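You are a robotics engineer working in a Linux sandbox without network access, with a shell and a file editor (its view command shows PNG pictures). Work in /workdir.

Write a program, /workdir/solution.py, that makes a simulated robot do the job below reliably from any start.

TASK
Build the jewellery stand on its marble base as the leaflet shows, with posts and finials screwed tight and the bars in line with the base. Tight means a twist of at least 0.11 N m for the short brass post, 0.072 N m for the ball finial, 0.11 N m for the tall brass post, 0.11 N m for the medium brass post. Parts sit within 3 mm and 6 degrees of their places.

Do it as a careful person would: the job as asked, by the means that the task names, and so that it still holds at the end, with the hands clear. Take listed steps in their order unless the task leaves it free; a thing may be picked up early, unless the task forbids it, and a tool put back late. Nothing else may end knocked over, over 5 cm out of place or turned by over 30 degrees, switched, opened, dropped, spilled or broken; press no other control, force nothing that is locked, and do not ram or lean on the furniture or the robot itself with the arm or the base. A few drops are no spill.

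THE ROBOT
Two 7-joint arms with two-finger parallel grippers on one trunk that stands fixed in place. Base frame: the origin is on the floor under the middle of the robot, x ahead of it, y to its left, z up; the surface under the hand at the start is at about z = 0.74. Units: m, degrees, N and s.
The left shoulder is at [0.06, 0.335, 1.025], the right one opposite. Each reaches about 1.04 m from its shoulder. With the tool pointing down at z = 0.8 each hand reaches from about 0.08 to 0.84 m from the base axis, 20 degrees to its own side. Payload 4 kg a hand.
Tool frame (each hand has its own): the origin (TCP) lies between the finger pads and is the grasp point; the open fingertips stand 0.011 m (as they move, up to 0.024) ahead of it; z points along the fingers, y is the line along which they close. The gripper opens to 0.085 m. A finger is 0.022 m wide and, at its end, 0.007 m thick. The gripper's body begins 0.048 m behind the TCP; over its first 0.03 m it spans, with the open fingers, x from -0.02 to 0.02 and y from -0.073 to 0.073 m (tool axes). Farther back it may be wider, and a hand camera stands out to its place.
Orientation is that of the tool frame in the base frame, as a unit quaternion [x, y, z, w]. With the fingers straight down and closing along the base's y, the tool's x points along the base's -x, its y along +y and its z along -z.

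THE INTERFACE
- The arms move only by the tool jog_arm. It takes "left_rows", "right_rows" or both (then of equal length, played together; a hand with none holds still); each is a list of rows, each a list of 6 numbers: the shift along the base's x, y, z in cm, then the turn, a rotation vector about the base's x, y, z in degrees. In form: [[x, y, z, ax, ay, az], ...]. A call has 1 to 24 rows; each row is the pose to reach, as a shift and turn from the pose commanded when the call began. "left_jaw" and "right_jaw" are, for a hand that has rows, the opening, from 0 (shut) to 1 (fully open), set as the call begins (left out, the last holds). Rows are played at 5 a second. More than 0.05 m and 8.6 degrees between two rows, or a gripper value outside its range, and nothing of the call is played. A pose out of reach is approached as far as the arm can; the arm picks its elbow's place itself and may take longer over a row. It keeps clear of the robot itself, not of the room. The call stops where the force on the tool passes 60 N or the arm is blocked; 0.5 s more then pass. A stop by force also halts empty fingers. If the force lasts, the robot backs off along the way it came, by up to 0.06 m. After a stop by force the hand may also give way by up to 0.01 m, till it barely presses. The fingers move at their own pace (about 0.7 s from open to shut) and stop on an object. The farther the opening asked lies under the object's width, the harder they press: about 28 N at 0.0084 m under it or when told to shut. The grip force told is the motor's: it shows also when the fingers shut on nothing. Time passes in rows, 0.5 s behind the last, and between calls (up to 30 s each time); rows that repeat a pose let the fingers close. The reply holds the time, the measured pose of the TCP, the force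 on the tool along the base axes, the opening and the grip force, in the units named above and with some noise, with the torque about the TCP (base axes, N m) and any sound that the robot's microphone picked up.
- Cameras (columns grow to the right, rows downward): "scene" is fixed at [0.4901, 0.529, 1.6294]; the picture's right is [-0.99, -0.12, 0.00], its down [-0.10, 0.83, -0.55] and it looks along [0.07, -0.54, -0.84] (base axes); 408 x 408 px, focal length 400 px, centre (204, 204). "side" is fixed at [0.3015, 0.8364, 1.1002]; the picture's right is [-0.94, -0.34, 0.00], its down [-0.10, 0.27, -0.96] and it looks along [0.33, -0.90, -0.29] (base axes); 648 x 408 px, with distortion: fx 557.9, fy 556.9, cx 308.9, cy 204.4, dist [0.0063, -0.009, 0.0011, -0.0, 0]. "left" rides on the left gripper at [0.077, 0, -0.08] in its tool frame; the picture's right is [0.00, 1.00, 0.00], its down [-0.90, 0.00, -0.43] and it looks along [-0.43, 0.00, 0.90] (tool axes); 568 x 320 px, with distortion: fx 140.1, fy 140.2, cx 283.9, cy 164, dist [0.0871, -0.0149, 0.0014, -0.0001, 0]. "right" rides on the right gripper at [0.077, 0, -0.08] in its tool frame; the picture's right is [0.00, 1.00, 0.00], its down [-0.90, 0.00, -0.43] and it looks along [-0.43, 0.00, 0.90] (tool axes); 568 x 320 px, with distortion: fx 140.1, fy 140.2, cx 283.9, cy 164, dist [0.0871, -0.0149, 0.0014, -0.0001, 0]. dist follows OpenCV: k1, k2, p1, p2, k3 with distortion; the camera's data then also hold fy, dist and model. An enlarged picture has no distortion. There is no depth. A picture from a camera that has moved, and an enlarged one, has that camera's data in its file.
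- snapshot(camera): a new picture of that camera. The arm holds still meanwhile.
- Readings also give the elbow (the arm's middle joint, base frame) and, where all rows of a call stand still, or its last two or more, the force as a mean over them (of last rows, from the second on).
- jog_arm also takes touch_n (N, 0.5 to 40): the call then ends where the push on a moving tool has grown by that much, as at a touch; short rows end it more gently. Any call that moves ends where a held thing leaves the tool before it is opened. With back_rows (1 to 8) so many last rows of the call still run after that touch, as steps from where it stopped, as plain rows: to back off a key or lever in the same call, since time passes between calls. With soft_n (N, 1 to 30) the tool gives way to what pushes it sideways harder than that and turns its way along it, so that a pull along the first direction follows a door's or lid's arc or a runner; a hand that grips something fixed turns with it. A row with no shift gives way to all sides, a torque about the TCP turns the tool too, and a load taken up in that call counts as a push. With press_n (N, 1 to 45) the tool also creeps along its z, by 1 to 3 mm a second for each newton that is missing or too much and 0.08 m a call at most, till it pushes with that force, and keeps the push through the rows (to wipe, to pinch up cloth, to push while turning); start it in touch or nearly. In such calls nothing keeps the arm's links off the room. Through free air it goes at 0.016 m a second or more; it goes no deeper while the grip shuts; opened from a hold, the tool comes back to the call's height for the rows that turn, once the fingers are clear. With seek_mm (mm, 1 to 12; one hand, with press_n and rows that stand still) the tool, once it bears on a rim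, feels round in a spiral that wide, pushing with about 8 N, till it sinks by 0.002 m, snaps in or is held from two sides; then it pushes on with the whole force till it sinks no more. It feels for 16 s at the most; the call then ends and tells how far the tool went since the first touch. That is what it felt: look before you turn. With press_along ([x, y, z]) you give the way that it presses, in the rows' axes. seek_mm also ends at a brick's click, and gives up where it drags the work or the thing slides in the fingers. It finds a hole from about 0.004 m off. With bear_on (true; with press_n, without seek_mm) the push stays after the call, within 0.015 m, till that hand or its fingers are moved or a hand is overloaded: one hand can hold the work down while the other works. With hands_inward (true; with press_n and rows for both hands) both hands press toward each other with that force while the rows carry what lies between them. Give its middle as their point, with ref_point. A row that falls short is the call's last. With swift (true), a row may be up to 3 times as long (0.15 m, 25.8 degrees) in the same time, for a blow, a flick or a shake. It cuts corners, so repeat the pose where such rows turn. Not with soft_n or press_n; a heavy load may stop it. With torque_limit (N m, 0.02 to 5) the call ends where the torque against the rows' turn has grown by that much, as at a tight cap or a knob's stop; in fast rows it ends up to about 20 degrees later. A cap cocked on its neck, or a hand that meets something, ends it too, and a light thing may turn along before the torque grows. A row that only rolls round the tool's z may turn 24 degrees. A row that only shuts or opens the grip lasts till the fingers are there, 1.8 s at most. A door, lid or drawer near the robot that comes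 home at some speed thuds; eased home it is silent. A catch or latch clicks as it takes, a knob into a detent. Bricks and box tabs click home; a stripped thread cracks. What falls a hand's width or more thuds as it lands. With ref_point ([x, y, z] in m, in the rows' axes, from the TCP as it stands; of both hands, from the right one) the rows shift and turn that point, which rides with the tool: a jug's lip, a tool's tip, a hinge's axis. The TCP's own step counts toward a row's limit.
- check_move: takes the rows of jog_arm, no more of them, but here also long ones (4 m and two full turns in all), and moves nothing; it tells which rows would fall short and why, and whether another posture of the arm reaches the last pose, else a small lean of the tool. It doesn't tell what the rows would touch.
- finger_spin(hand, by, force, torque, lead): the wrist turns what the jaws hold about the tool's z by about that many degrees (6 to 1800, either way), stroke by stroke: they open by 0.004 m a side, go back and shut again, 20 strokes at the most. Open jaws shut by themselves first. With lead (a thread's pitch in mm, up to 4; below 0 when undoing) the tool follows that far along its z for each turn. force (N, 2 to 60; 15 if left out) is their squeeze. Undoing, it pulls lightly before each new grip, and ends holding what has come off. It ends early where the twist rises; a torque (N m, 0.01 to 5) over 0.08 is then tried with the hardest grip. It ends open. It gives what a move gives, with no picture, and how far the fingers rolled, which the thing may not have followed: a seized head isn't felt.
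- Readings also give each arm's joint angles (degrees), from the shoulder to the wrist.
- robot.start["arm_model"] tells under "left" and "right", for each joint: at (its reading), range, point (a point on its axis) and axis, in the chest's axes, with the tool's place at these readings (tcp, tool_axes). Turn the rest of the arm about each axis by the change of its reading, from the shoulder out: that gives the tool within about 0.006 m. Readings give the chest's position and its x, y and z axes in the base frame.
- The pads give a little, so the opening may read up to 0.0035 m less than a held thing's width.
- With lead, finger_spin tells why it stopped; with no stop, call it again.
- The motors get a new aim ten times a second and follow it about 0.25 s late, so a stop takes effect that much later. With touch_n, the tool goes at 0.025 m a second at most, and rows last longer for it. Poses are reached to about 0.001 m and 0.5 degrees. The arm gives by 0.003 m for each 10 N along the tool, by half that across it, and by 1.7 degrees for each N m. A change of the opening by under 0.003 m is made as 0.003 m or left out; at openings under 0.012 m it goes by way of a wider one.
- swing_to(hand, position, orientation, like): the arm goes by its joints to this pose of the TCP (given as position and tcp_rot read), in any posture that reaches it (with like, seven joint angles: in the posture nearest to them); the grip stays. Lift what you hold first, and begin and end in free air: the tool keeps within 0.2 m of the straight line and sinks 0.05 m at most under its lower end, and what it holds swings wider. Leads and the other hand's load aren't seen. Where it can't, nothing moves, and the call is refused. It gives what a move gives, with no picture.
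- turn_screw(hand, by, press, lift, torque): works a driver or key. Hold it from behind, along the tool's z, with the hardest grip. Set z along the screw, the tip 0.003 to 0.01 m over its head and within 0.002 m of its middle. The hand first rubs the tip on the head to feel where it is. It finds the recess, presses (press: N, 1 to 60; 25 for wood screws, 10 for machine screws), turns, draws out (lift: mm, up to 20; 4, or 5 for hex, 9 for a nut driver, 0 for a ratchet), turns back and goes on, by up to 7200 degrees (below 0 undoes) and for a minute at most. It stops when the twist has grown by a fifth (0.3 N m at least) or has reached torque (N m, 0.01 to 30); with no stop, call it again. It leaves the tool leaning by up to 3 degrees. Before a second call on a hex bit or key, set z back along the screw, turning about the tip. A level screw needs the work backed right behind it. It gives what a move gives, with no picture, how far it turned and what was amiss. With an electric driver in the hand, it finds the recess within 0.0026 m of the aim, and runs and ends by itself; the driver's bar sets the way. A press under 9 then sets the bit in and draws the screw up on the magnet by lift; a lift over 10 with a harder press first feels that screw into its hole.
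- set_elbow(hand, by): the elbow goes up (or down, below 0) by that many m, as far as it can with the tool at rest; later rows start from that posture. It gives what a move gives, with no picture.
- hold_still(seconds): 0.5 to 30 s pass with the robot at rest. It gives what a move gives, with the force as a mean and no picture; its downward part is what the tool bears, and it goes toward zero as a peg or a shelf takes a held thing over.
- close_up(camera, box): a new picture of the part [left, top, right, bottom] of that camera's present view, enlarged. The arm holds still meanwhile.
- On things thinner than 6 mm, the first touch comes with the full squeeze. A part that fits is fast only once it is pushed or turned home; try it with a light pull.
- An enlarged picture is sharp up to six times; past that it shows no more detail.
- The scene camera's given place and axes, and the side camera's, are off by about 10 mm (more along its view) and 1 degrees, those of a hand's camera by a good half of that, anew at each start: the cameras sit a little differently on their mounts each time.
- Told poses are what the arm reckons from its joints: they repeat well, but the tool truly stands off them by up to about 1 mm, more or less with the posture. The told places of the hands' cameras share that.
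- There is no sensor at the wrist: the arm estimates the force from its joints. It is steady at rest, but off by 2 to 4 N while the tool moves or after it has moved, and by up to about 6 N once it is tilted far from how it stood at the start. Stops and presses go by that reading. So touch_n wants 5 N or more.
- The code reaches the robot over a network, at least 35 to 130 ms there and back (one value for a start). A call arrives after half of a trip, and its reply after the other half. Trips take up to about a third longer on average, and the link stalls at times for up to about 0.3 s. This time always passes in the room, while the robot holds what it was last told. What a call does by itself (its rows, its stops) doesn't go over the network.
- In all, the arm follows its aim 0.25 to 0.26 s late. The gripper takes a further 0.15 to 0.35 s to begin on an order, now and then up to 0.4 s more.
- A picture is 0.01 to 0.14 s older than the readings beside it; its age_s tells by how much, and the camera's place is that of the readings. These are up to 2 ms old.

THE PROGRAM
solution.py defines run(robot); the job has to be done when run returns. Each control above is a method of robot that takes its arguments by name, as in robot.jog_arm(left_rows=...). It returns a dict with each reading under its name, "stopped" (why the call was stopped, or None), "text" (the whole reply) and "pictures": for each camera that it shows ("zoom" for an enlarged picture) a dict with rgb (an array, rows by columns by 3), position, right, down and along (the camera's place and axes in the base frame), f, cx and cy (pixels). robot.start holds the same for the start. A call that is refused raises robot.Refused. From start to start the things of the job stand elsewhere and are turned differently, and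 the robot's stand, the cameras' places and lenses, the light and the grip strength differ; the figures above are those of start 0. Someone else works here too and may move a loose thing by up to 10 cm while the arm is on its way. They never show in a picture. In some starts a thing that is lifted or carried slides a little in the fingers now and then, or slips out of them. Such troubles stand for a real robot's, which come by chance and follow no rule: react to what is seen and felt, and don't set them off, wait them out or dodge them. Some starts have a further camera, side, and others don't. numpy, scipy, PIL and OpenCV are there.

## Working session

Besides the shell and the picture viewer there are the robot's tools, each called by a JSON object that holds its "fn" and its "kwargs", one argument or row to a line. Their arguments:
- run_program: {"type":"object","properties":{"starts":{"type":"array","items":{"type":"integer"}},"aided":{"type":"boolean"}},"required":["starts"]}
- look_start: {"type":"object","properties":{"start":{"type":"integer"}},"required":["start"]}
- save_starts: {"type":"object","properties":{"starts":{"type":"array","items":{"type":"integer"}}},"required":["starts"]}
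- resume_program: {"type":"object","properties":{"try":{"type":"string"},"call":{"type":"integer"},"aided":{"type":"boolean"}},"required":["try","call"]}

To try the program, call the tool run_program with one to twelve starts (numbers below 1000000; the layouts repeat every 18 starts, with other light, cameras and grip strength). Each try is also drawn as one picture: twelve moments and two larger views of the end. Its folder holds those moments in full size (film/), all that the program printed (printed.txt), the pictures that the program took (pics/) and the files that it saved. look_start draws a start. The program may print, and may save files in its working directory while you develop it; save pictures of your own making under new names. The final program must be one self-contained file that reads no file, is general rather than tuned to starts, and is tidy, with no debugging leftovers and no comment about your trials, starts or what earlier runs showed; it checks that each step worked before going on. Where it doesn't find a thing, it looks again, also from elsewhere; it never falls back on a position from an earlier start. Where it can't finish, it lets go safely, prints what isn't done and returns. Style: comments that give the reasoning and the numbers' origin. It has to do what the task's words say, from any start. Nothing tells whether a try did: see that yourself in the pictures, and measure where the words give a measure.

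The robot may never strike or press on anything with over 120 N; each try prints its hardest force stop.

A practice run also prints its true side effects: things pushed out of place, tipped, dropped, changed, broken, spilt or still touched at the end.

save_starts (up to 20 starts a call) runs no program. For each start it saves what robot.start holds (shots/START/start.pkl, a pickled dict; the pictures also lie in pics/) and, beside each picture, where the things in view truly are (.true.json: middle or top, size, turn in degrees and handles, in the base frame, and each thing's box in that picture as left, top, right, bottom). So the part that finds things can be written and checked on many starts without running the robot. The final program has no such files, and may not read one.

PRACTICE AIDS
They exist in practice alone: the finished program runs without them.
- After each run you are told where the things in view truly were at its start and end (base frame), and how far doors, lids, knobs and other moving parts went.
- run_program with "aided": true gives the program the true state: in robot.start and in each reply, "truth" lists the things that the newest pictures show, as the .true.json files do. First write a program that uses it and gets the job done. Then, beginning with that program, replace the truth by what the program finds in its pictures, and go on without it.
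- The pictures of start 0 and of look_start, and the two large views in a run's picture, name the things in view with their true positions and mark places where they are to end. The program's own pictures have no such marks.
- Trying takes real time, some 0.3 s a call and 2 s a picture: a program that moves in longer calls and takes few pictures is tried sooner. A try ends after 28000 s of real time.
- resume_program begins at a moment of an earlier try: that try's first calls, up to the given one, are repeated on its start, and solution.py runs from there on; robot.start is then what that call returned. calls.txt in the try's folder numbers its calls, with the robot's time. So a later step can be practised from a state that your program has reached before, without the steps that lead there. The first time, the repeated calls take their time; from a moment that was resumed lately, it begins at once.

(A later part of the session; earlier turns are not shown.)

View /workdir/tmp/scene_0.png

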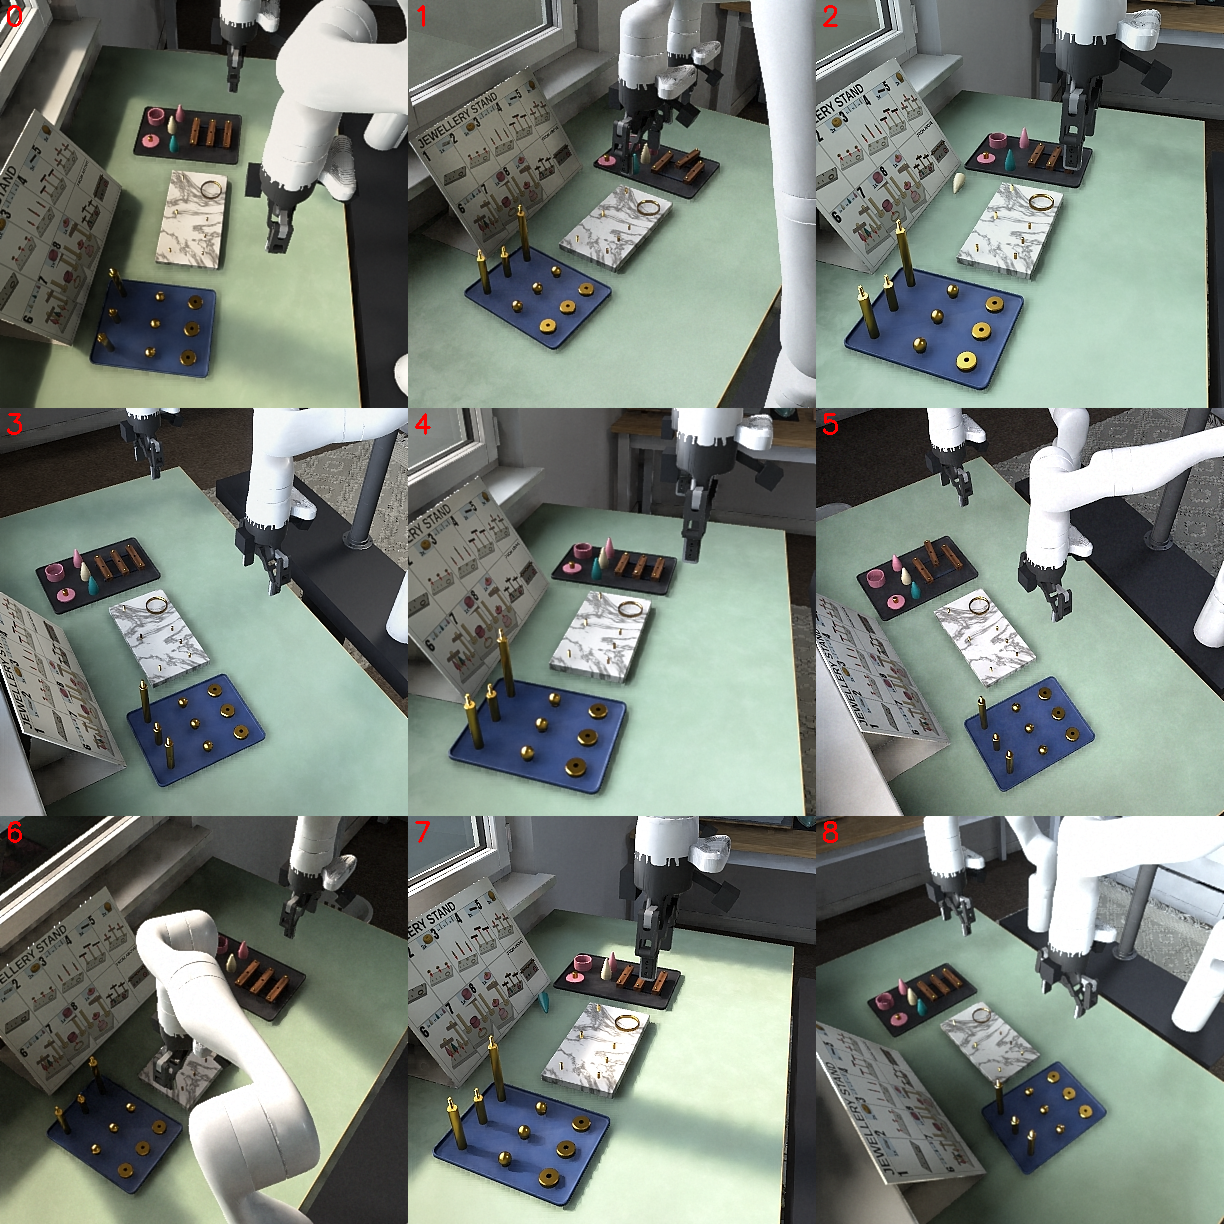

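View /workdir/tmp/scene_1.png

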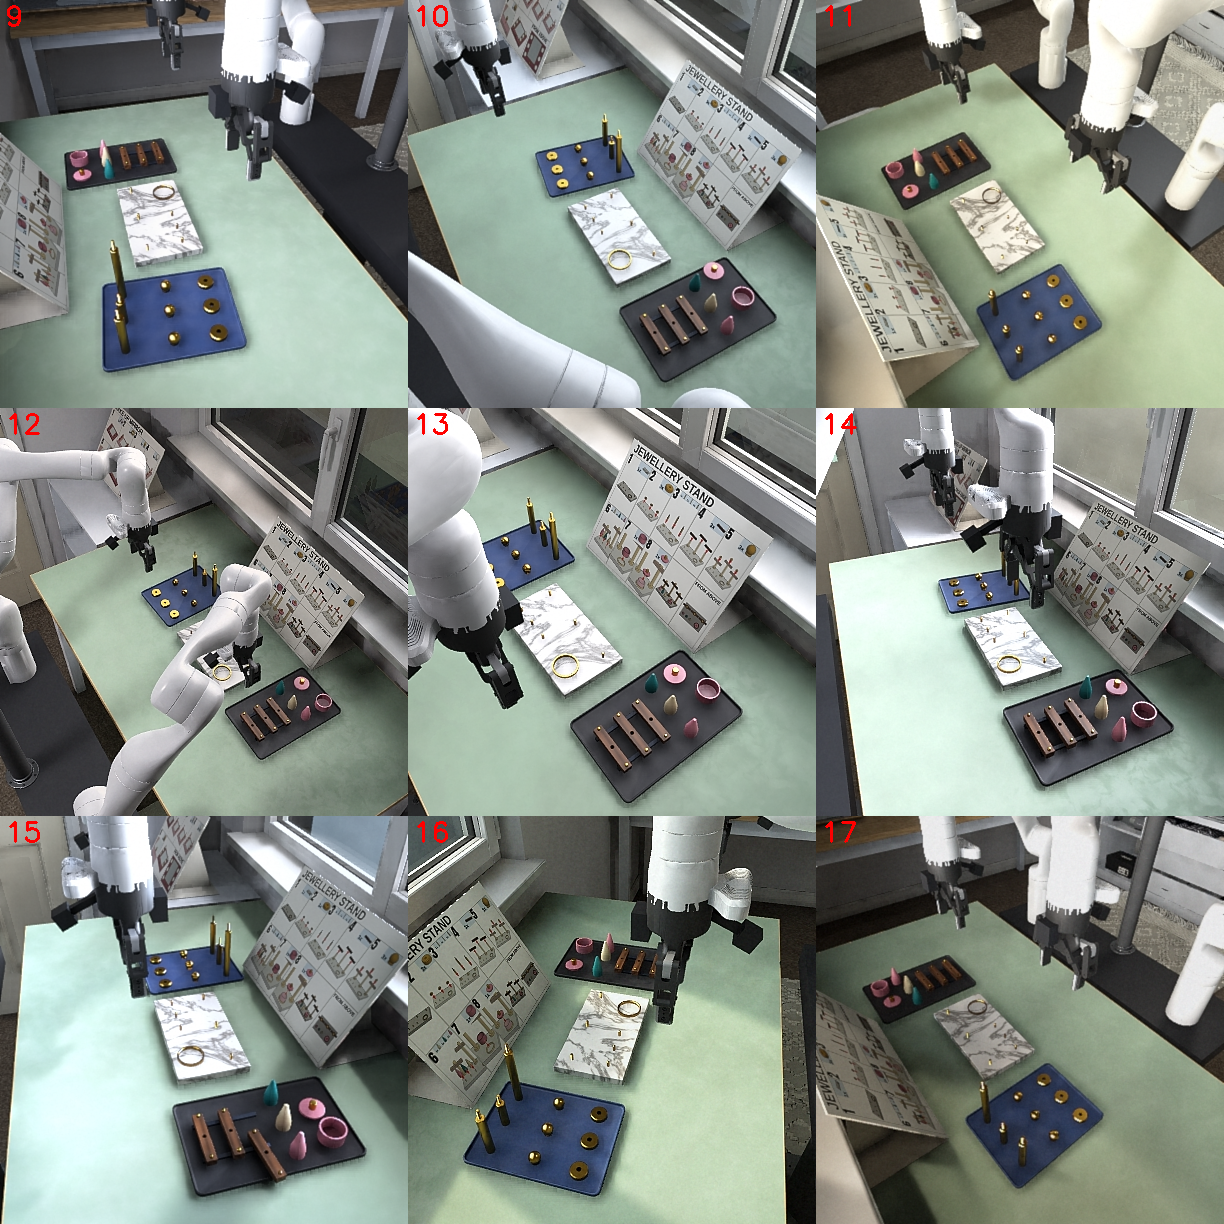

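```bash
cd /workdir; cat > tmp/lst.py <<'EOF'
import json
for s in range(18):
    th={}
    for cam in ('scene','side','left','right'):
        for t in json.load(open(f'shots/{s}/pics/000_{cam}.true.json'))['things']:
            th[(t['name'],tuple(t['centre']))]=t
    print('==',s)
    line=''
    for k in sorted(th):
        t=th[k]
        line+=f" {k[0].split()[-1] if 'post' not in k[0] else k[0][0]+'post'}({k[1][0]*1000:.0f},{k[1][1]*1000:.0f},{k[1][2]*1000:.0f}|{t['yaw']:.0f}{'|T%s'%t['tilt'] if t['tilt'] else ''})"
    print(line)
EOF
python3 tmp/lst.py
cat > solution.py <<'EOF'
import numpy as np
def run(robot):
    robot.close_up(camera='scene', box=[200,20,400,250])
    for b in ([205,45,275,115],[235,55,305,125],[265,70,335,140],[295,85,365,155],[325,100,395,170],
              [180,100,250,170],[205,115,275,185],[235,135,305,205],[265,155,335,225]):
        robot.close_up(camera='scene', box=b)
EOF
```

```text
== 0
 finial(617,290,757|-90) finial(617,350,757|-90) collar(537,230,750|-90) collar(537,290,750|-90) collar(537,350,750|-90) mpost(702,350,803|-90) cone(654,-330,773|-90) cone(654,-210,773|-90) cone(670,-280,773|-68) spost(702,290,785|-90) tpost(702,230,820|-90) pot(725,-315,758|-90) lid(725,-225,758|-90) bar(508,-270,761|-90) bar(555,-270,761|-90) bar(602,-270,761|-90)
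== 1
 finial(600,278,757|-94) finial(604,338,757|-94) collar(517,223,750|-94) collar(521,283,750|-94) collar(524,343,750|-94) mpost(689,332,803|-94) cone(654,-270,773|-90) cone(654,-210,773|-90) cone(657,-320,773|135) spost(685,273,785|-94) tpost(681,213,820|-94) pot(725,-315,758|-90) lid(739,-206,758|-100) bar(508,-270,761|-90) bar(552,-323,761|81) bar(602,-270,761|-90)
== 2
 finial(617,285,757|-91) finial(618,345,757|-91) collar(536,227,750|-91) collar(537,287,750|-91) collar(538,347,750|-91) mpost(703,344,803|-91) cone(654,-330,773|-90) cone(654,-210,773|-90) cone(749,-95,749|-34|T104) spost(702,284,785|-91) tpost(701,224,820|-91) pot(725,-315,758|-90) lid(725,-225,758|-90) bar(508,-270,761|-90) bar(555,-270,761|-90) bar(602,-270,761|-90)
== 3
 finial(656,329,757|-91) finial(657,389,757|-91) collar(574,270,750|-91) collar(576,330,750|-91) collar(577,390,750|-91) mpost(742,387,803|-91) cone(704,-280,773|-90) cone(704,-220,773|-90) cone(704,-160,773|-90) spost(741,327,785|-91) tpost(739,267,820|-91) pot(775,-265,758|-90) lid(775,-175,758|-90) bar(558,-220,761|-90) bar(605,-220,761|-90) bar(652,-220,761|-90)
== 4
 finial(650,240,757|-90) finial(650,300,757|-90) collar(570,180,750|-90) collar(570,240,750|-90) collar(570,300,750|-90) mpost(735,300,803|-90) cone(704,-380,773|-90) cone(704,-320,773|-90) cone(704,-260,773|-90) spost(735,240,785|-90) tpost(735,180,820|-90) pot(775,-365,758|-90) lid(775,-275,758|-90) bar(558,-320,761|-90) bar(605,-320,761|-90) bar(652,-320,761|-90)
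== 5
 finial(617,293,757|-93) finial(621,353,757|-93) collar(534,237,750|-93) collar(538,297,750|-93) collar(541,357,750|-93) mpost(706,348,803|-93) cone(654,-330,773|-90) cone(654,-270,773|-90) cone(654,-210,773|-90) spost(702,288,785|-93) tpost(699,228,820|-93) pot(725,-315,758|-90) lid(713,-213,758|6) bar(508,-270,761|-90) bar(550,-315,761|79) bar(602,-270,761|-90)
== 6
 finial(601,238,757|-89) finial(602,179,757|-89) collar(521,237,750|-89) collar(522,177,750|-89) collar(524,117,750|-89) mpost(686,240,803|-89) cone(654,-430,773|-90) cone(654,-370,773|-90) cone(654,-310,773|-90) spost(687,180,785|-89) tpost(689,120,820|-89) pot(725,-415,758|-90) lid(725,-325,758|-90) bar(508,-370,761|-90) bar(555,-370,761|-90) bar(602,-370,761|-90)
== 7
 finial(609,282,757|-93) finial(612,342,757|-93) collar(526,227,750|-93) collar(529,287,750|-93) collar(532,347,750|-93) mpost(697,338,803|-93) cone(652,-312,773|-2) cone(654,-270,773|-90) cone(749,-91,750|-109|T104) spost(694,278,785|-93) tpost(691,218,820|-93) pot(732,-297,758|169) lid(725,-225,758|-90) bar(508,-270,761|-90) bar(555,-270,761|-90) bar(602,-270,761|-90)
== 8
 finial(598,270,757|-94) finial(602,330,757|-94) collar(513,216,750|-94) collar(518,276,750|-94) collar(523,336,750|-94) mpost(687,323,803|-94) cone(654,-330,773|-90) cone(654,-270,773|-90) cone(654,-210,773|-90) spost(682,263,785|-94) tpost(678,203,820|-94) pot(725,-315,758|-90) lid(725,-225,758|-90) bar(508,-270,761|-90) bar(555,-270,761|-90) bar(602,-270,761|-90)
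== 9
 finial(653,332,757|-96) finial(659,392,757|-96) collar(567,281,750|-96) collar(573,340,750|-96) collar(580,400,750|-96) mpost(744,383,803|-96) cone(704,-220,773|-90) cone(704,-160,773|-90) cone(705,-265,773|-93) spost(737,323,785|-96) tpost(731,263,820|-96) pot(777,-253,758|138) lid(775,-175,758|-90) bar(558,-220,761|-90) bar(605,-220,761|-90) bar(652,-220,761|-90)
== 10
 finial(660,182,757|-99) finial(670,241,757|-99) collar(572,136,750|-99) collar(581,195,750|-99) collar(591,254,750|-99) mpost(754,228,803|-99) cone(704,-430,773|-90) cone(704,-370,773|-90) cone(704,-310,773|-90) spost(744,169,785|-99) tpost(735,109,820|-99) pot(775,-391,758|176) lid(766,-298,758|12) bar(558,-370,761|-90) bar(605,-370,761|-90) bar(652,-370,761|-90)
== 11
 finial(619,393,757|-94) finial(624,453,757|-94) collar(536,339,750|-94) collar(540,399,750|-94) collar(544,459,750|-94) mpost(708,448,803|-94) cone(654,-230,773|-90) cone(654,-110,773|-90) cone(669,-180,773|-146) spost(704,388,785|-94) tpost(700,328,820|-94) pot(733,-223,758|-118) lid(725,-125,758|-90) bar(508,-170,761|-90) bar(555,-170,761|-90) bar(602,-170,761|-90)
== 12
 finial(656,397,757|-88) finial(659,337,757|-88) collar(577,393,750|-88) collar(579,333,750|-88) collar(582,273,750|-88) mpost(741,400,803|-88) cone(704,-220,773|-90) cone(704,-160,773|-90) cone(715,-270,773|8) spost(744,340,785|-88) tpost(747,280,820|-88) pot(784,-266,758|-36) lid(775,-175,758|-90) bar(558,-220,761|-90) bar(605,-220,761|-90) bar(652,-220,761|-90)
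== 13
 finial(664,290,757|-92) finial(666,350,757|-92) collar(582,232,750|-92) collar(584,292,750|-92) collar(586,352,750|-92) mpost(751,347,803|-92) cone(704,-330,773|-90) cone(704,-270,773|-90) cone(704,-210,773|-90) spost(749,287,785|-92) tpost(747,227,820|-92) pot(787,-289,758|93) lid(762,-217,758|101) bar(558,-270,761|-90) bar(605,-270,761|-90) bar(652,-270,761|-90)
== 14
 finial(605,289,757|-95) finial(611,348,757|-95) collar(520,236,750|-95) collar(526,296,750|-95) collar(531,355,750|-95) mpost(695,341,803|-95) cone(654,-330,773|-90) cone(654,-270,773|-90) cone(654,-210,773|-90) spost(690,281,785|-95) tpost(685,221,820|-95) pot(725,-315,758|-90) lid(725,-225,758|-90) bar(508,-270,761|-90) bar(555,-270,761|-90) bar(602,-270,761|-90)
== 15
 finial(667,246,757|-89) finial(668,186,757|-89) collar(587,244,750|-89) collar(588,184,750|-89) collar(590,124,750|-89) mpost(752,248,803|-89) cone(704,-430,773|-90) cone(704,-370,773|-90) cone(704,-310,773|-90) spost(753,188,785|-89) tpost(755,129,820|-89) pot(775,-415,758|-90) lid(768,-353,758|177) bar(558,-370,761|-90) bar(605,-370,761|-90) bar(648,-427,761|-82)
== 16
 finial(650,340,757|-90) finial(650,400,757|-90) collar(570,280,750|-90) collar(570,340,750|-90) collar(570,400,750|-90) mpost(735,400,803|-90) cone(703,-237,773|-115) cone(704,-280,773|-90) cone(704,-160,773|-90) spost(735,340,785|-90) tpost(735,280,820|-90) pot(775,-265,758|-90) lid(775,-175,758|-90) bar(558,-220,761|-90) bar(605,-220,761|-90) bar(652,-220,761|-90)
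== 17
 finial(606,399,757|-87) finial(609,339,757|-87) collar(526,396,750|-87) collar(529,336,750|-87) collar(532,276,750|-87) mpost(691,403,803|-87) cone(654,-220,773|-90) cone(654,-160,773|-90) cone(669,-281,773|-128) spost(694,343,785|-87) tpost(696,283,820|-87) pot(725,-265,758|-90) lid(716,-195,758|-173) bar(508,-220,761|-90) bar(555,-220,761|-90) bar(602,-220,761|-90)
```

{"fn": "run_program", "kwargs": {
  "starts": [13]
}}

```text
start 13: the program ran to its end; ended at 1 s after 10 calls; force stops 0; side effects: none; picture: runs/003_start13/film.png
truly, at the start (base frame, m): brass collar middle [0.586, 0.352, 0.75], turned -92.0 degrees; walnut bar middle [0.558, -0.27, 0.761], turned -90.0 degrees; brass collar middle [0.584, 0.292, 0.75], turned -92.0 degrees; walnut bar middle [0.605, -0.27, 0.761], turned -90.0 degrees; brass collar middle [0.582, 0.232, 0.75], turned -92.0 degrees; walnut bar middle [0.652, -0.27, 0.761], turned -90.0 degrees; ring cone middle [0.704, -0.33, 0.773], turned -90.0 degrees; ring cone middle [0.704, -0.21, 0.773], turned -90.0 degrees; ring cone middle [0.704, -0.27, 0.773], turned -90.0 degrees; trinket pot middle [0.787, -0.289, 0.758], turned 93.0 degrees; trinket pot lid middle [0.762, -0.217, 0.758], turned 101.0 degrees; short brass post middle [0.749, 0.287, 0.785], turned -92.0 degrees; ball finial middle [0.666, 0.35, 0.757], turned -92.0 degrees; tall brass post middle [0.747, 0.227, 0.82], turned -92.0 degrees; ball finial middle [0.664, 0.29, 0.757], turned -92.0 degrees; medium brass post middle [0.751, 0.347, 0.803], turned -92.0 degrees
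truly, at the end (base frame, m): brass collar middle [0.586, 0.352, 0.75], turned -92.0 degrees; walnut bar middle [0.558, -0.27, 0.761], turned -90.0 degrees; brass collar middle [0.584, 0.292, 0.75], turned -92.0 degrees; walnut bar middle [0.605, -0.27, 0.761], turned -90.0 degrees; brass collar middle [0.582, 0.232, 0.75], turned -92.0 degrees; walnut bar middle [0.652, -0.27, 0.761], turned -90.0 degrees; ring cone middle [0.704, -0.33, 0.773], turned -90.0 degrees; ring cone middle [0.704, -0.21, 0.773], turned -90.0 degrees; ring cone middle [0.704, -0.27, 0.773], turned -90.0 degrees; trinket pot middle [0.787, -0.289, 0.758], turned 93.0 degrees; trinket pot lid middle [0.762, -0.217, 0.758], turned 101.0 degrees; short brass post middle [0.749, 0.287, 0.785], turned -92.0 degrees; ball finial middle [0.666, 0.35, 0.757], turned -92.0 degrees; tall brass post middle [0.747, 0.227, 0.82], turned -92.0 degrees; ball finial middle [0.664, 0.29, 0.757], turned -92.0 degrees; medium brass post middle [0.751, 0.347, 0.803], turned -92.0 degrees
```

```bash
cd /workdir; cat > tmp/m.py <<'EOF'
import sys, cv2, numpy as np
# usage: m.py out cols scale files...
out,cols,scale=sys.argv[1],int(sys.argv[2]),float(sys.argv[3])
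ims=[]
for f in sys.argv[4:]:
    im=cv2.imread(f)
    im=cv2.resize(im,None,fx=scale,fy=scale,interpolation=cv2.INTER_CUBIC if scale>1 else cv2.INTER_AREA)
    cv2.putText(im,f.split('/')[-1][:-4],(3,12),0,0.45,(0,0,255),1)
    ims.append(im)
h=max(i.shape[0] for i in ims); w=max(i.shape[1] for i in ims)
rows=(len(ims)+cols-1)//cols
M=np.zeros((rows*h,cols*w,3),np.uint8)
for k,im in enumerate(ims):
    M[k//cols*h:k//cols*h+im.shape[0],k%cols*w:k%cols*w+im.shape[1]]=im
cv2.imwrite(out,M)
EOF
python3 tmp/m.py tmp/a.png 3 1.2 runs/003_start13/pics/00[2-9]_zoom.png runs/003_start13/pics/010_zoom.png
```

```text
(no output)
```

View /workdir/tmp/a.png

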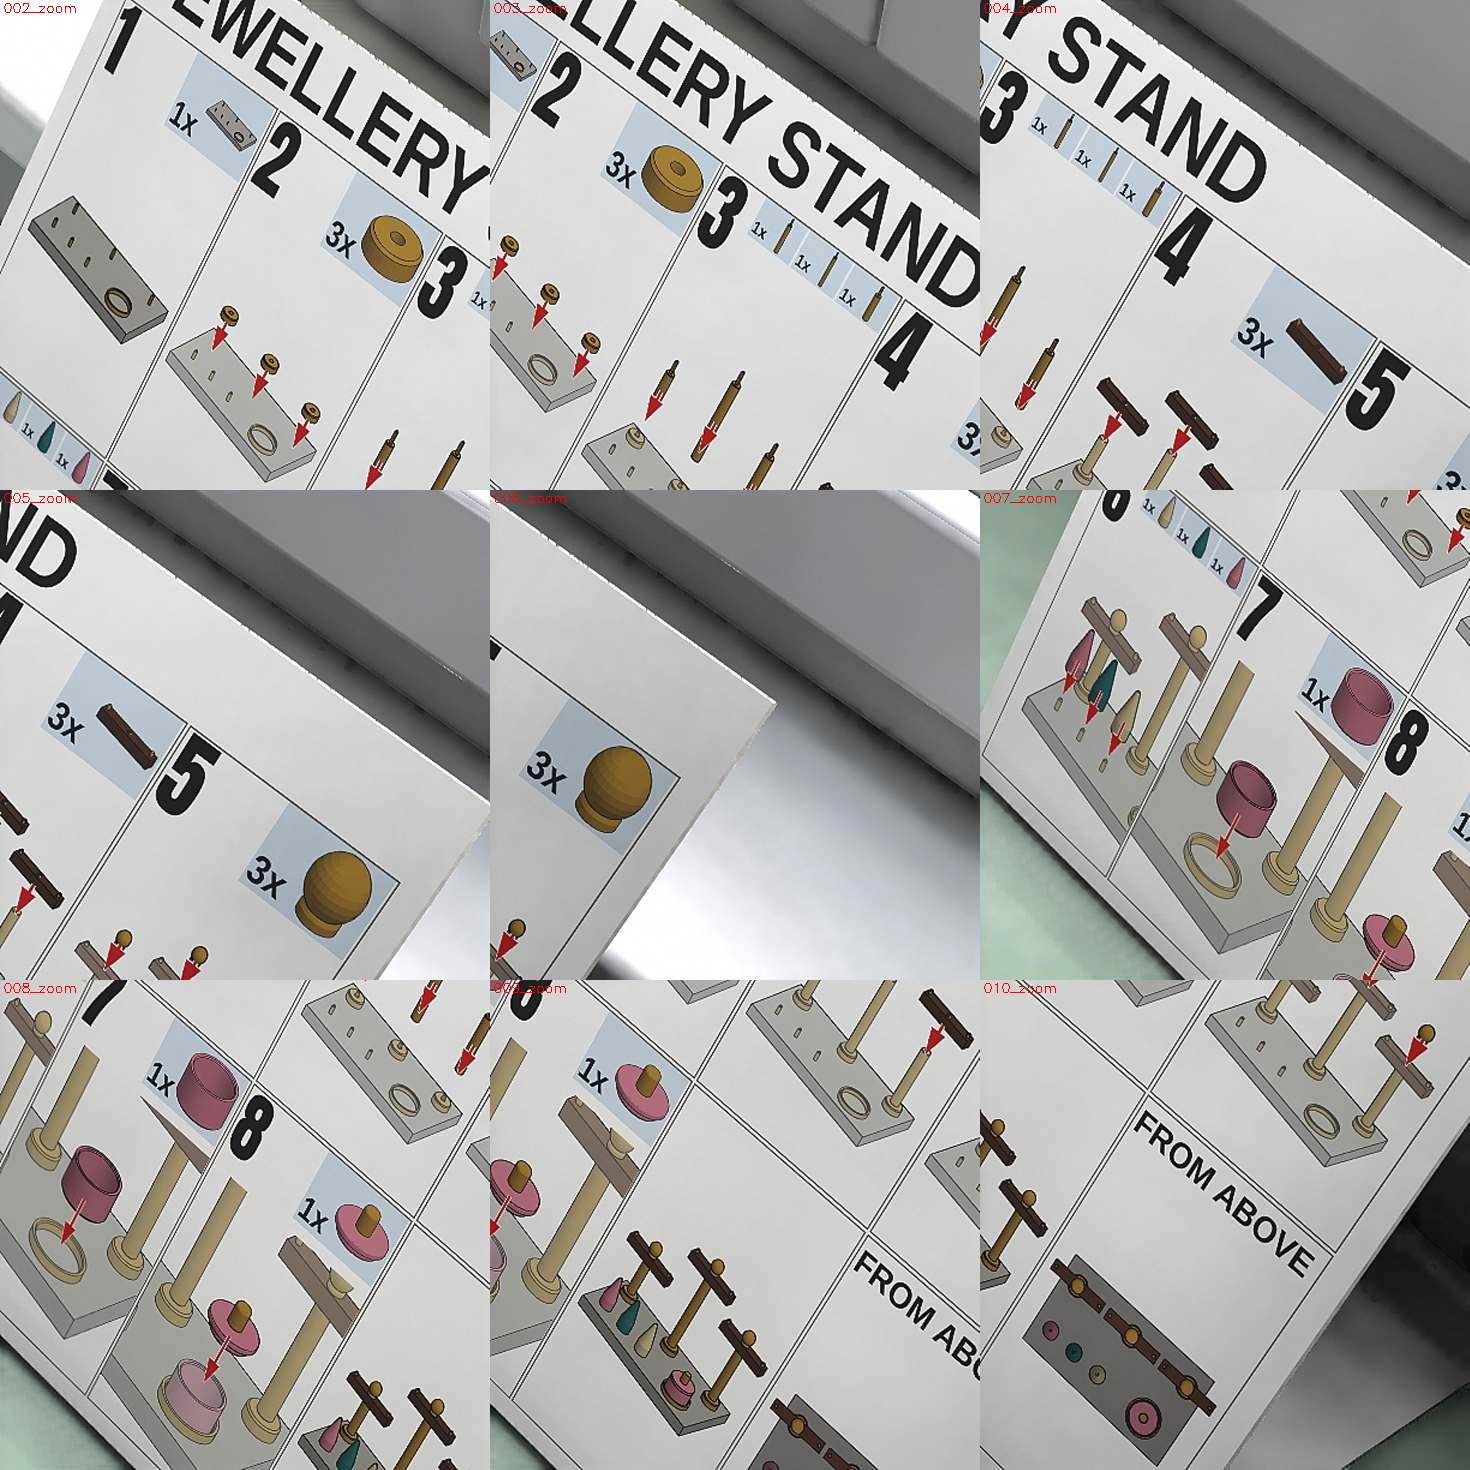

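```bash
cd /workdir; mkdir -p dev; cat > dev/core0.py <<'EOF'
import numpy as np, pickle, time
from scipy.spatial.transform import Rotation as Rot
DOWN = np.diag([-1.0, 1.0, -1.0])
def rz(d): return Rot.from_euler('z', d, degrees=True).as_matrix()
def ry(d): return Rot.from_euler('y', d, degrees=True).as_matrix()
def rx(d): return Rot.from_euler('x', d, degrees=True).as_matrix()
LOG=[]
class Arm:
    def __init__(s, robot, side):
        s.robot, s.side = robot, side
        s.take(robot.start)
    def take(s, r):
        s.r = r
        s.p = np.array(r[s.side+'_position']); s.R = Rot.from_quat(r[s.side+'_tcp_rot']).as_matrix()
        s.w = r[s.side+'_grip_width']; s.f=np.array(r[s.side+'_force'])
        return r
    def jog(s, rows, jaw=None, **kw):
        a = {s.side+'_rows': [list(map(float,x)) for x in rows]}
        if jaw is not None: a[s.side+'_jaw'] = float(np.clip(jaw/0.085,0,1))
        t=time.time()
        r=s.take(s.robot.jog_arm(**a, **kw))
        s.dt=time.time()-t
        return r
    def move(s, p, R=None, jaw=None, step=0.04, **kw):
        R = s.R if R is None else R
        d = np.array(p)-s.p; w = Rot.from_matrix(R@s.R.T).as_rotvec(degrees=True)
        n = max(1,int(np.ceil(max(np.linalg.norm(d)/step, np.linalg.norm(w)/8))))
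        if n>24:
            s.jog([np.r_[d*100,w]*(k+1)/n for k in range(24)], jaw, **kw)
            return s.move(p,R,jaw,step,**kw)
        return s.jog([np.r_[d*100,w]*(k+1)/n for k in range(n)], jaw, **kw)
    def say(s,tag=''):
        r=s.r
        print(tag,'t',r['t'],'p',s.p,'rot',Rot.from_matrix(s.R@DOWN.T).as_rotvec(degrees=True).round(1),'w',s.w,'ff',r[s.side+'_finger_force'],'F',s.f,'M',r[s.side+'_moment'],'j7',r[s.side+'_joint angles'][6],'stop',r['stopped'])
    def snap(s):
        r=s.robot.snapshot(camera=s.side); pic=r['pictures'][s.side]
        LOG.append(dict(pic=pic,p=s.p,R=s.R,w=s.w,side=s.side,truth=r.get('truth'))); s.pic=pic
        return pic
    def zoom(s, point, k):
        Rc=np.array([[0,1,0],[-0.902,0,-0.431],[-0.431,0,0.902]])
        q=Rc@(s.R.T@(np.array(point)-s.p)-np.array([0.077,0,-0.08]))
        x=q[:2]/q[2]; r2=x@x; x=x*(1+0.0871*r2-0.0149*r2*r2)
        u,v=283.9+140.1*x[0],164+140.1*x[1]
        hw,hh=284/k,160/k
        u=np.clip(u,hw,568-hw); v=np.clip(v,hh,320-hh)
        t=time.time()
        r=s.robot.close_up(camera=s.side,box=[float(u-hw),float(v-hh),float(u+hw),float(v+hh)])
        pic=r['pictures']['zoom']
        LOG.append(dict(pic=pic,p=s.p,R=s.R,w=s.w,side=s.side,truth=r.get('truth')))
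        s.dt=time.time()-t
        return pic
def dump():
    pickle.dump(LOG,open('log.pkl','wb'))
EOF
cat > dev/e1.py <<'EOF'
def run(robot):
    L=Arm(robot,'left'); Rr=Arm(robot,'right')
    Rr.move([0.5,-0.35,1.03],DOWN); Rr.say()
    print(Rr.r['text']); print(Rr.r.keys(), Rr.r['pictures'].keys(), Rr.dt)
    B=np.array([0.62,0.0,0.76])
    L.move([0.66,0.0,0.98],DOWN); L.say(); 
    L.move([0.66,0.0,0.98],DOWN); L.say(); 
    L.snap(); L.zoom(B,2); print(L.dt); L.zoom(B,3)
    L.move([0.69,0.0,0.87],DOWN); L.say(); L.snap(); L.zoom(B,2)
    for y in (-0.08,0,0.08): L.zoom(B+[0,y,0],4)
    for yaw in (45,90,135,180):
        L.move([0.62,0.0,0.92],rz(yaw)@DOWN); L.say(); L.zoom(B,2.5)
    L.move([0.62,0.0,0.92],rz(90)@DOWN); L.say()
    L.move([0.62,0.0,0.92],DOWN); L.say(); L.zoom(B,2.5)
    L.move([0.55,0.0,0.90],ry(-30)@DOWN); L.say(); L.snap(); L.zoom(B,2.5)
    L.move([0.62,0.0,1.0],ry(-40)@DOWN); L.say(); L.snap(); L.zoom([0.86,0,0.86],2);L.zoom([0.86,0.05,0.93],4);L.zoom([0.82,0.05,0.80],4)
    L.move([0.6,0.29,1.0],DOWN); L.say(); L.snap(); L.zoom([0.62,0.29,0.75],2.5)
    L.move([0.58,0.29,0.85],DOWN); L.say(); L.snap(); L.zoom([0.537,0.29,0.75],6); L.zoom([0.617,0.29,0.757],6); L.zoom([0.7,0.29,0.8],3)
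    L.jog([[0]*6],jaw=0.03); L.say(); L.snap(); L.zoom(L.p,3)
    L.jog([[0]*6],jaw=0.0); L.say(); L.snap(); L.zoom(L.p,6)
    Rr.move([0.66,-0.27,0.95],DOWN); Rr.say(); Rr.snap(); Rr.zoom([0.62,-0.27,0.75],2)
    Rr.move([0.62,-0.27,0.86],DOWN); Rr.say(); Rr.zoom([0.555,-0.27,0.76],3); Rr.zoom([0.68,-0.27,0.76],3)
    dump()
EOF
cat dev/core0.py dev/e1.py > solution.py
```

```text
(no output)
```

{"fn": "run_program", "kwargs": {
  "starts": [0],
  "aided": true
}}

```text
start 0: the program ran to its end; ended at 37 s after 51 calls; force stops 0; side effects: none; picture: runs/004_start0/film.png
truly, at the start (base frame, m): brass collar middle [0.537, 0.35, 0.75], turned -90.0 degrees; walnut bar middle [0.508, -0.27, 0.761], turned -90.0 degrees; brass collar middle [0.537, 0.29, 0.75], turned -90.0 degrees; walnut bar middle [0.555, -0.27, 0.761], turned -90.0 degrees; brass collar middle [0.537, 0.23, 0.75], turned -90.0 degrees; walnut bar middle [0.602, -0.27, 0.761], turned -90.0 degrees; ring cone middle [0.654, -0.33, 0.773], turned -90.0 degrees; ring cone middle [0.654, -0.21, 0.773], turned -90.0 degrees; ring cone middle [0.67, -0.28, 0.773], turned -68.0 degrees; trinket pot middle [0.725, -0.315, 0.758], turned -90.0 degrees; trinket pot lid middle [0.725, -0.225, 0.758], turned -90.0 degrees; short brass post middle [0.702, 0.29, 0.785], turned -90.0 degrees; ball finial middle [0.617, 0.35, 0.757], turned -90.0 degrees; tall brass post middle [0.702, 0.23, 0.82], turned -90.0 degrees; ball finial middle [0.617, 0.29, 0.757], turned -90.0 degrees; medium brass post middle [0.702, 0.35, 0.803], turned -90.0 degrees
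truly, at the end (base frame, m): brass collar middle [0.537, 0.35, 0.75], turned -90.0 degrees; walnut bar middle [0.508, -0.27, 0.761], turned -90.0 degrees; brass collar middle [0.537, 0.29, 0.75], turned -90.0 degrees; walnut bar middle [0.555, -0.27, 0.761], turned -90.0 degrees; brass collar middle [0.537, 0.23, 0.75], turned -90.0 degrees; walnut bar middle [0.602, -0.27, 0.761], turned -90.0 degrees; ring cone middle [0.654, -0.33, 0.773], turned -90.0 degrees; ring cone middle [0.654, -0.21, 0.773], turned -90.0 degrees; ring cone middle [0.67, -0.28, 0.773], turned -68.0 degrees; trinket pot middle [0.725, -0.315, 0.758], turned -90.0 degrees; trinket pot lid middle [0.725, -0.225, 0.758], turned -90.0 degrees; short brass post middle [0.702, 0.29, 0.785], turned -90.0 degrees; ball finial middle [0.617, 0.35, 0.757], turned -90.0 degrees; tall brass post middle [0.702, 0.23, 0.82], turned -90.0 degrees; ball finial middle [0.617, 0.29, 0.757], turned -90.0 degrees; medium brass post middle [0.702, 0.35, 0.803], turned -90.0 degrees
nt', 'right_grip_width', 'right_finger_force', 'right_joint angles', 'right_elbow', "right joints allow a turn about the tool's z of", 'chest position', 'chest axes', 'truth', 'pictures']) dict_keys([]) 1.2904009819030762
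 t 4.2 p [0.6596 0.     0.9799] rot [ 0.  -0.1  0.2] w 0.0852 ff 0.1 F [ 0.3  1.5 -0.1] M [-0.32, 0.23, 0.0] j7 149.8 stop None
 t 5.2 p [0.6605 0.     0.9803] rot [ 0.1 -0.1 -0.3] w 0.0852 ff 0.0 F [ 0.6 -0.7  0.7] M [0.21, 0.24, 0.06] j7 150.6 stop None
0.35408759117126465
 t 7.4 p [ 6.907e-01 -3.000e-04  8.711e-01] rot [-0.1  0.2  0.1] w 0.0852 ff 0.1 F [0.1 0.8 0.8] M [-0.15, 0.0, 0.02] j7 150.4 stop None
 t 10.2 p [6.196e-01 4.000e-04 9.187e-01] rot [ 0.  -0.1 44.8] w 0.0852 ff 0.0 F [0.1 1.1 0.8] M [-0.21, 0.15, 0.12] j7 100.4 stop None
 t 12.3 p [ 0.6205 -0.0012  0.9201] rot [ 0.1 -0.1 90.4] w 0.0852 ff 0.1 F [0.3 1.3 0.2] M [-0.09, 0.23, -0.18] j7 58.0 stop None
 t 14.1 p [0.6198 0.0012 0.9198] rot [ -0.3   0.  135. ] w 0.0852 ff 0.0 F [-0.5  1.   1. ] M [-0.25, 0.17, 0.14] j7 17.4 stop None
 t 15.9 p [ 6.195e-01 -9.000e-04  9.199e-01] rot [  0.4   0.5 179.7] w 0.0852 ff 0.0 F [0.5 0.7 0.4] M [0.08, 0.09, -0.03] j7 -24.5 stop None
 t 18.9 p [6.202e-01 6.000e-04 9.199e-01] rot [-0.4 -0.3 90.1] w 0.0852 ff 0.1 F [0.8 1.7 0.5] M [-0.1, 0.13, 0.13] j7 58.2 stop None
 t 21.9 p [ 6.204e-01 -4.000e-04  9.198e-01] rot [-0.1  0.1 -0.1] w 0.0852 ff 0.0 F [-1.1  1.9  1.4] M [-0.28, -0.17, -0.15] j7 142.7 stop None
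 t 23.5 p [5.493e-01 7.000e-04 9.007e-01] rot [  0.1 -29.8   0.2] w 0.0852 ff 0.1 F [ 1.   1.3 -0.2] M [-0.2, 0.21, -0.1] j7 102.4 stop None
 t 25.0 p [ 6.204e-01 -3.000e-04  9.999e-01] rot [  0.4 -39.8   0. ] w 0.0852 ff 0.1 F [ 0.5  1.7 -1.4] M [-0.34, 0.18, -0.25] j7 107.1 stop None
 t 27.4 p [0.5995 0.2896 1.0006] rot [-0.7 -0.6 -0.2] w 0.0852 ff 0.1 F [1.4 1.5 0.2] M [-0.17, 0.23, -0.05] j7 168.4 stop None
 t 28.9 p [0.58   0.2907 0.8489] rot [0.6 0.2 0.3] w 0.0852 ff 0.1 F [-0.1  0.8  2.1] M [-0.07, 0.02, -0.06] j7 164.2 stop None
 t 30.6 p [0.58   0.2903 0.849 ] rot [0.5 0.2 0.3] w 0.03 ff 0.1 F [0.5 1.3 0.8] M [0.01, 0.26, -0.07] j7 164.1 stop None
 t 31.9 p [0.58   0.2903 0.849 ] rot [0.5 0.2 0.3] w 0.0 ff 22.3 F [0.4 1.3 0.8] M [0.0, 0.25, -0.08] j7 164.1 stop None
 t 34.4 p [ 0.6608 -0.27    0.9505] rot [0. 0. 0.] w 0.0852 ff 0.0 F [-0.1 -0.3 -1.8] M [-0.01, -0.05, 0.03] j7 155.0 stop None
 t 36.4 p [ 0.6194 -0.2685  0.859 ] rot [-0.1  0.1  0. ] w 0.0852 ff 0.1 F [-0.5 -0.2  0.7] M [-0.05, -0.15, 0.1] j7 148.0 stop None
```

```bash
cd /workdir; head -c 2500 runs/004_start0/printed.txt; ls runs/004_start0 runs/004_start0/pics | grep -v json; python3 tmp/m.py tmp/a.png 3 1.0 $(ls runs/004_start0/pics/*.png | grep -v 000_ | head -15);  python3 tmp/m.py tmp/b.png 3 1.0 $(ls runs/004_start0/pics/*.png | grep -v 000_ | tail -n +16)
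```

```text
 t 1.4 p [ 0.4995 -0.3513  1.0301] rot [ 0.2 -0.1  0.1] w 0.0852 ff 0.1 F [ 0.6 -0.5 -0.3] M [0.06, 0.18, 0.05] j7 160.5 stop None
t: 1.4
left_position: [0.4157, 0.198, 1.0881]
left_tcp_rot: [-0.002, 1.0, 0.0, 0.001]
left_force: [0.1, 0.5, 0.6]
left_moment: [-0.12, -0.01, -0.03]
left_grip_width: 0.0852
left_finger_force: 0.0
left_joint angles: [3.6, 10.3, -20.3, 88.0, 3.6, 82.3, 155.8]
left_elbow: [0.133, 0.3311, 1.4391]
right_position: [0.4995, -0.3513, 1.0301]
right_tcp_rot: [-0.001, 1.0, 0.002, 0.001]
right_force: [0.6, -0.5, -0.3]
right_moment: [0.06, 0.18, 0.05]
right_grip_width: 0.0852
right_finger_force: 0.1
right_joint angles: [-38.9, 29.0, -57.2, 85.0, 24.4, 79.2, 160.5]
right_elbow: [0.2101, -0.462, 1.395]
right joints allow a turn about the tool's z of: [360.0, -50.0]
chest position: [-0.0, -0.0, 1.0248]
chest axes: [[1.0, 0.0, 0.0001], [0.0, 1.0, 0.0], [-0.0001, 0.0, 1.0]]
dict_keys(['stopped', 'text', 't', 'left_position', 'left_tcp_rot', 'left_force', 'left_moment', 'left_grip_width', 'left_finger_force', 'left_joint angles', 'left_elbow', 'right_position', 'right_tcp_rot', 'right_force', 'right_moment', 'right_grip_width', 'right_finger_force', 'right_joint angles', 'right_elbow', "right joints allow a turn about the tool's z of", 'chest position', 'chest axes', 'truth', 'pictures']) dict_keys([]) 1.2904009819030762
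 t 4.2 p [0.6596 0.     0.9799] rot [ 0.  -0.1  0.2] w 0.0852 ff 0.1 F [ 0.3  1.5 -0.1] M [-0.32, 0.23, 0.0] j7 149.8 stop None
 t 5.2 p [0.6605 0.     0.9803] rot [ 0.1 -0.1 -0.3] w 0.0852 ff 0.0 F [ 0.6 -0.7  0.7] M [0.21, 0.24, 0.06] j7 150.6 stop None
0.35408759117126465
 t 7.4 p [ 6.907e-01 -3.000e-04  8.711e-01] rot [-0.1  0.2  0.1] w 0.0852 ff 0.1 F [0.1 0.8 0.8] M [-0.15, 0.0, 0.02] j7 150.4 stop None
 t 10.2 p [6.196e-01 4.000e-04 9.187e-01] rot [ 0.  -0.1 44.8] w 0.0852 ff 0.0 F [0.1 1.1 0.8] M [-0.21, 0.15, 0.12] j7 100.4 stop None
 t 12.3 p [ 0.6205 -0.0012  0.9201] rot [ 0.1 -0.1 90.4] w 0.0852 ff 0.1 F [0.3 1.3 0.2] M [-0.09, 0.23, -0.18] j7 58.0 stop None
 t 14.1 p [0.6198 0.0012 0.9198] rot [ -0.3   0.  135. ] w 0.0852 ff 0.0 F [-0.5  1.   1. ] M [-0.25, 0.17, 0.14] j7 17.4 stop None
 t 15.9 p [ 6.195e-01 -9.000e-04  9.199e-01] rot [  0.4   0.5 179.7] w 0.0852 ff 0.0 F [0.5 0.7 0.4] M [0.08, 0.09, -0.03] j7 -24.5 stop None
 t 18.9 p [6.202e-01 6.000e-04 9.199e-01] rot [-0.4 -0.3 90.1] w 0.0852 ff 0.1 F [0.8 1.7 0.5] M [-0.1, 0.13, 0.13] j7 58.2 stop None
 t 21.9 p [ 6.204e-01 -4.000e-04  9.198e-01] rot [-0.1  0.1 runs/004_start0:
calls.txt
film
film.png
log.pkl
pics
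printed.txt
solution.py

runs/004_start0/pics:
000_left.png
000_right.png
000_scene.png
000_side.png
005_left.png
006_zoom.png
007_zoom.png
009_left.png
010_zoom.png
011_zoom.png
012_zoom.png
013_zoom.png
015_zoom.png
018_zoom.png
020_zoom.png
023_zoom.png
027_zoom.png
029_left.png
030_zoom.png
032_left.png
033_zoom.png
034_zoom.png
035_zoom.png
038_left.png
039_zoom.png
041_left.png
042_zoom.png
043_zoom.png
044_zoom.png
046_left.png
047_zoom.png
049_left.png
050_zoom.png
053_right.png
054_zoom.png
056_zoom.png
057_zoom.png
```

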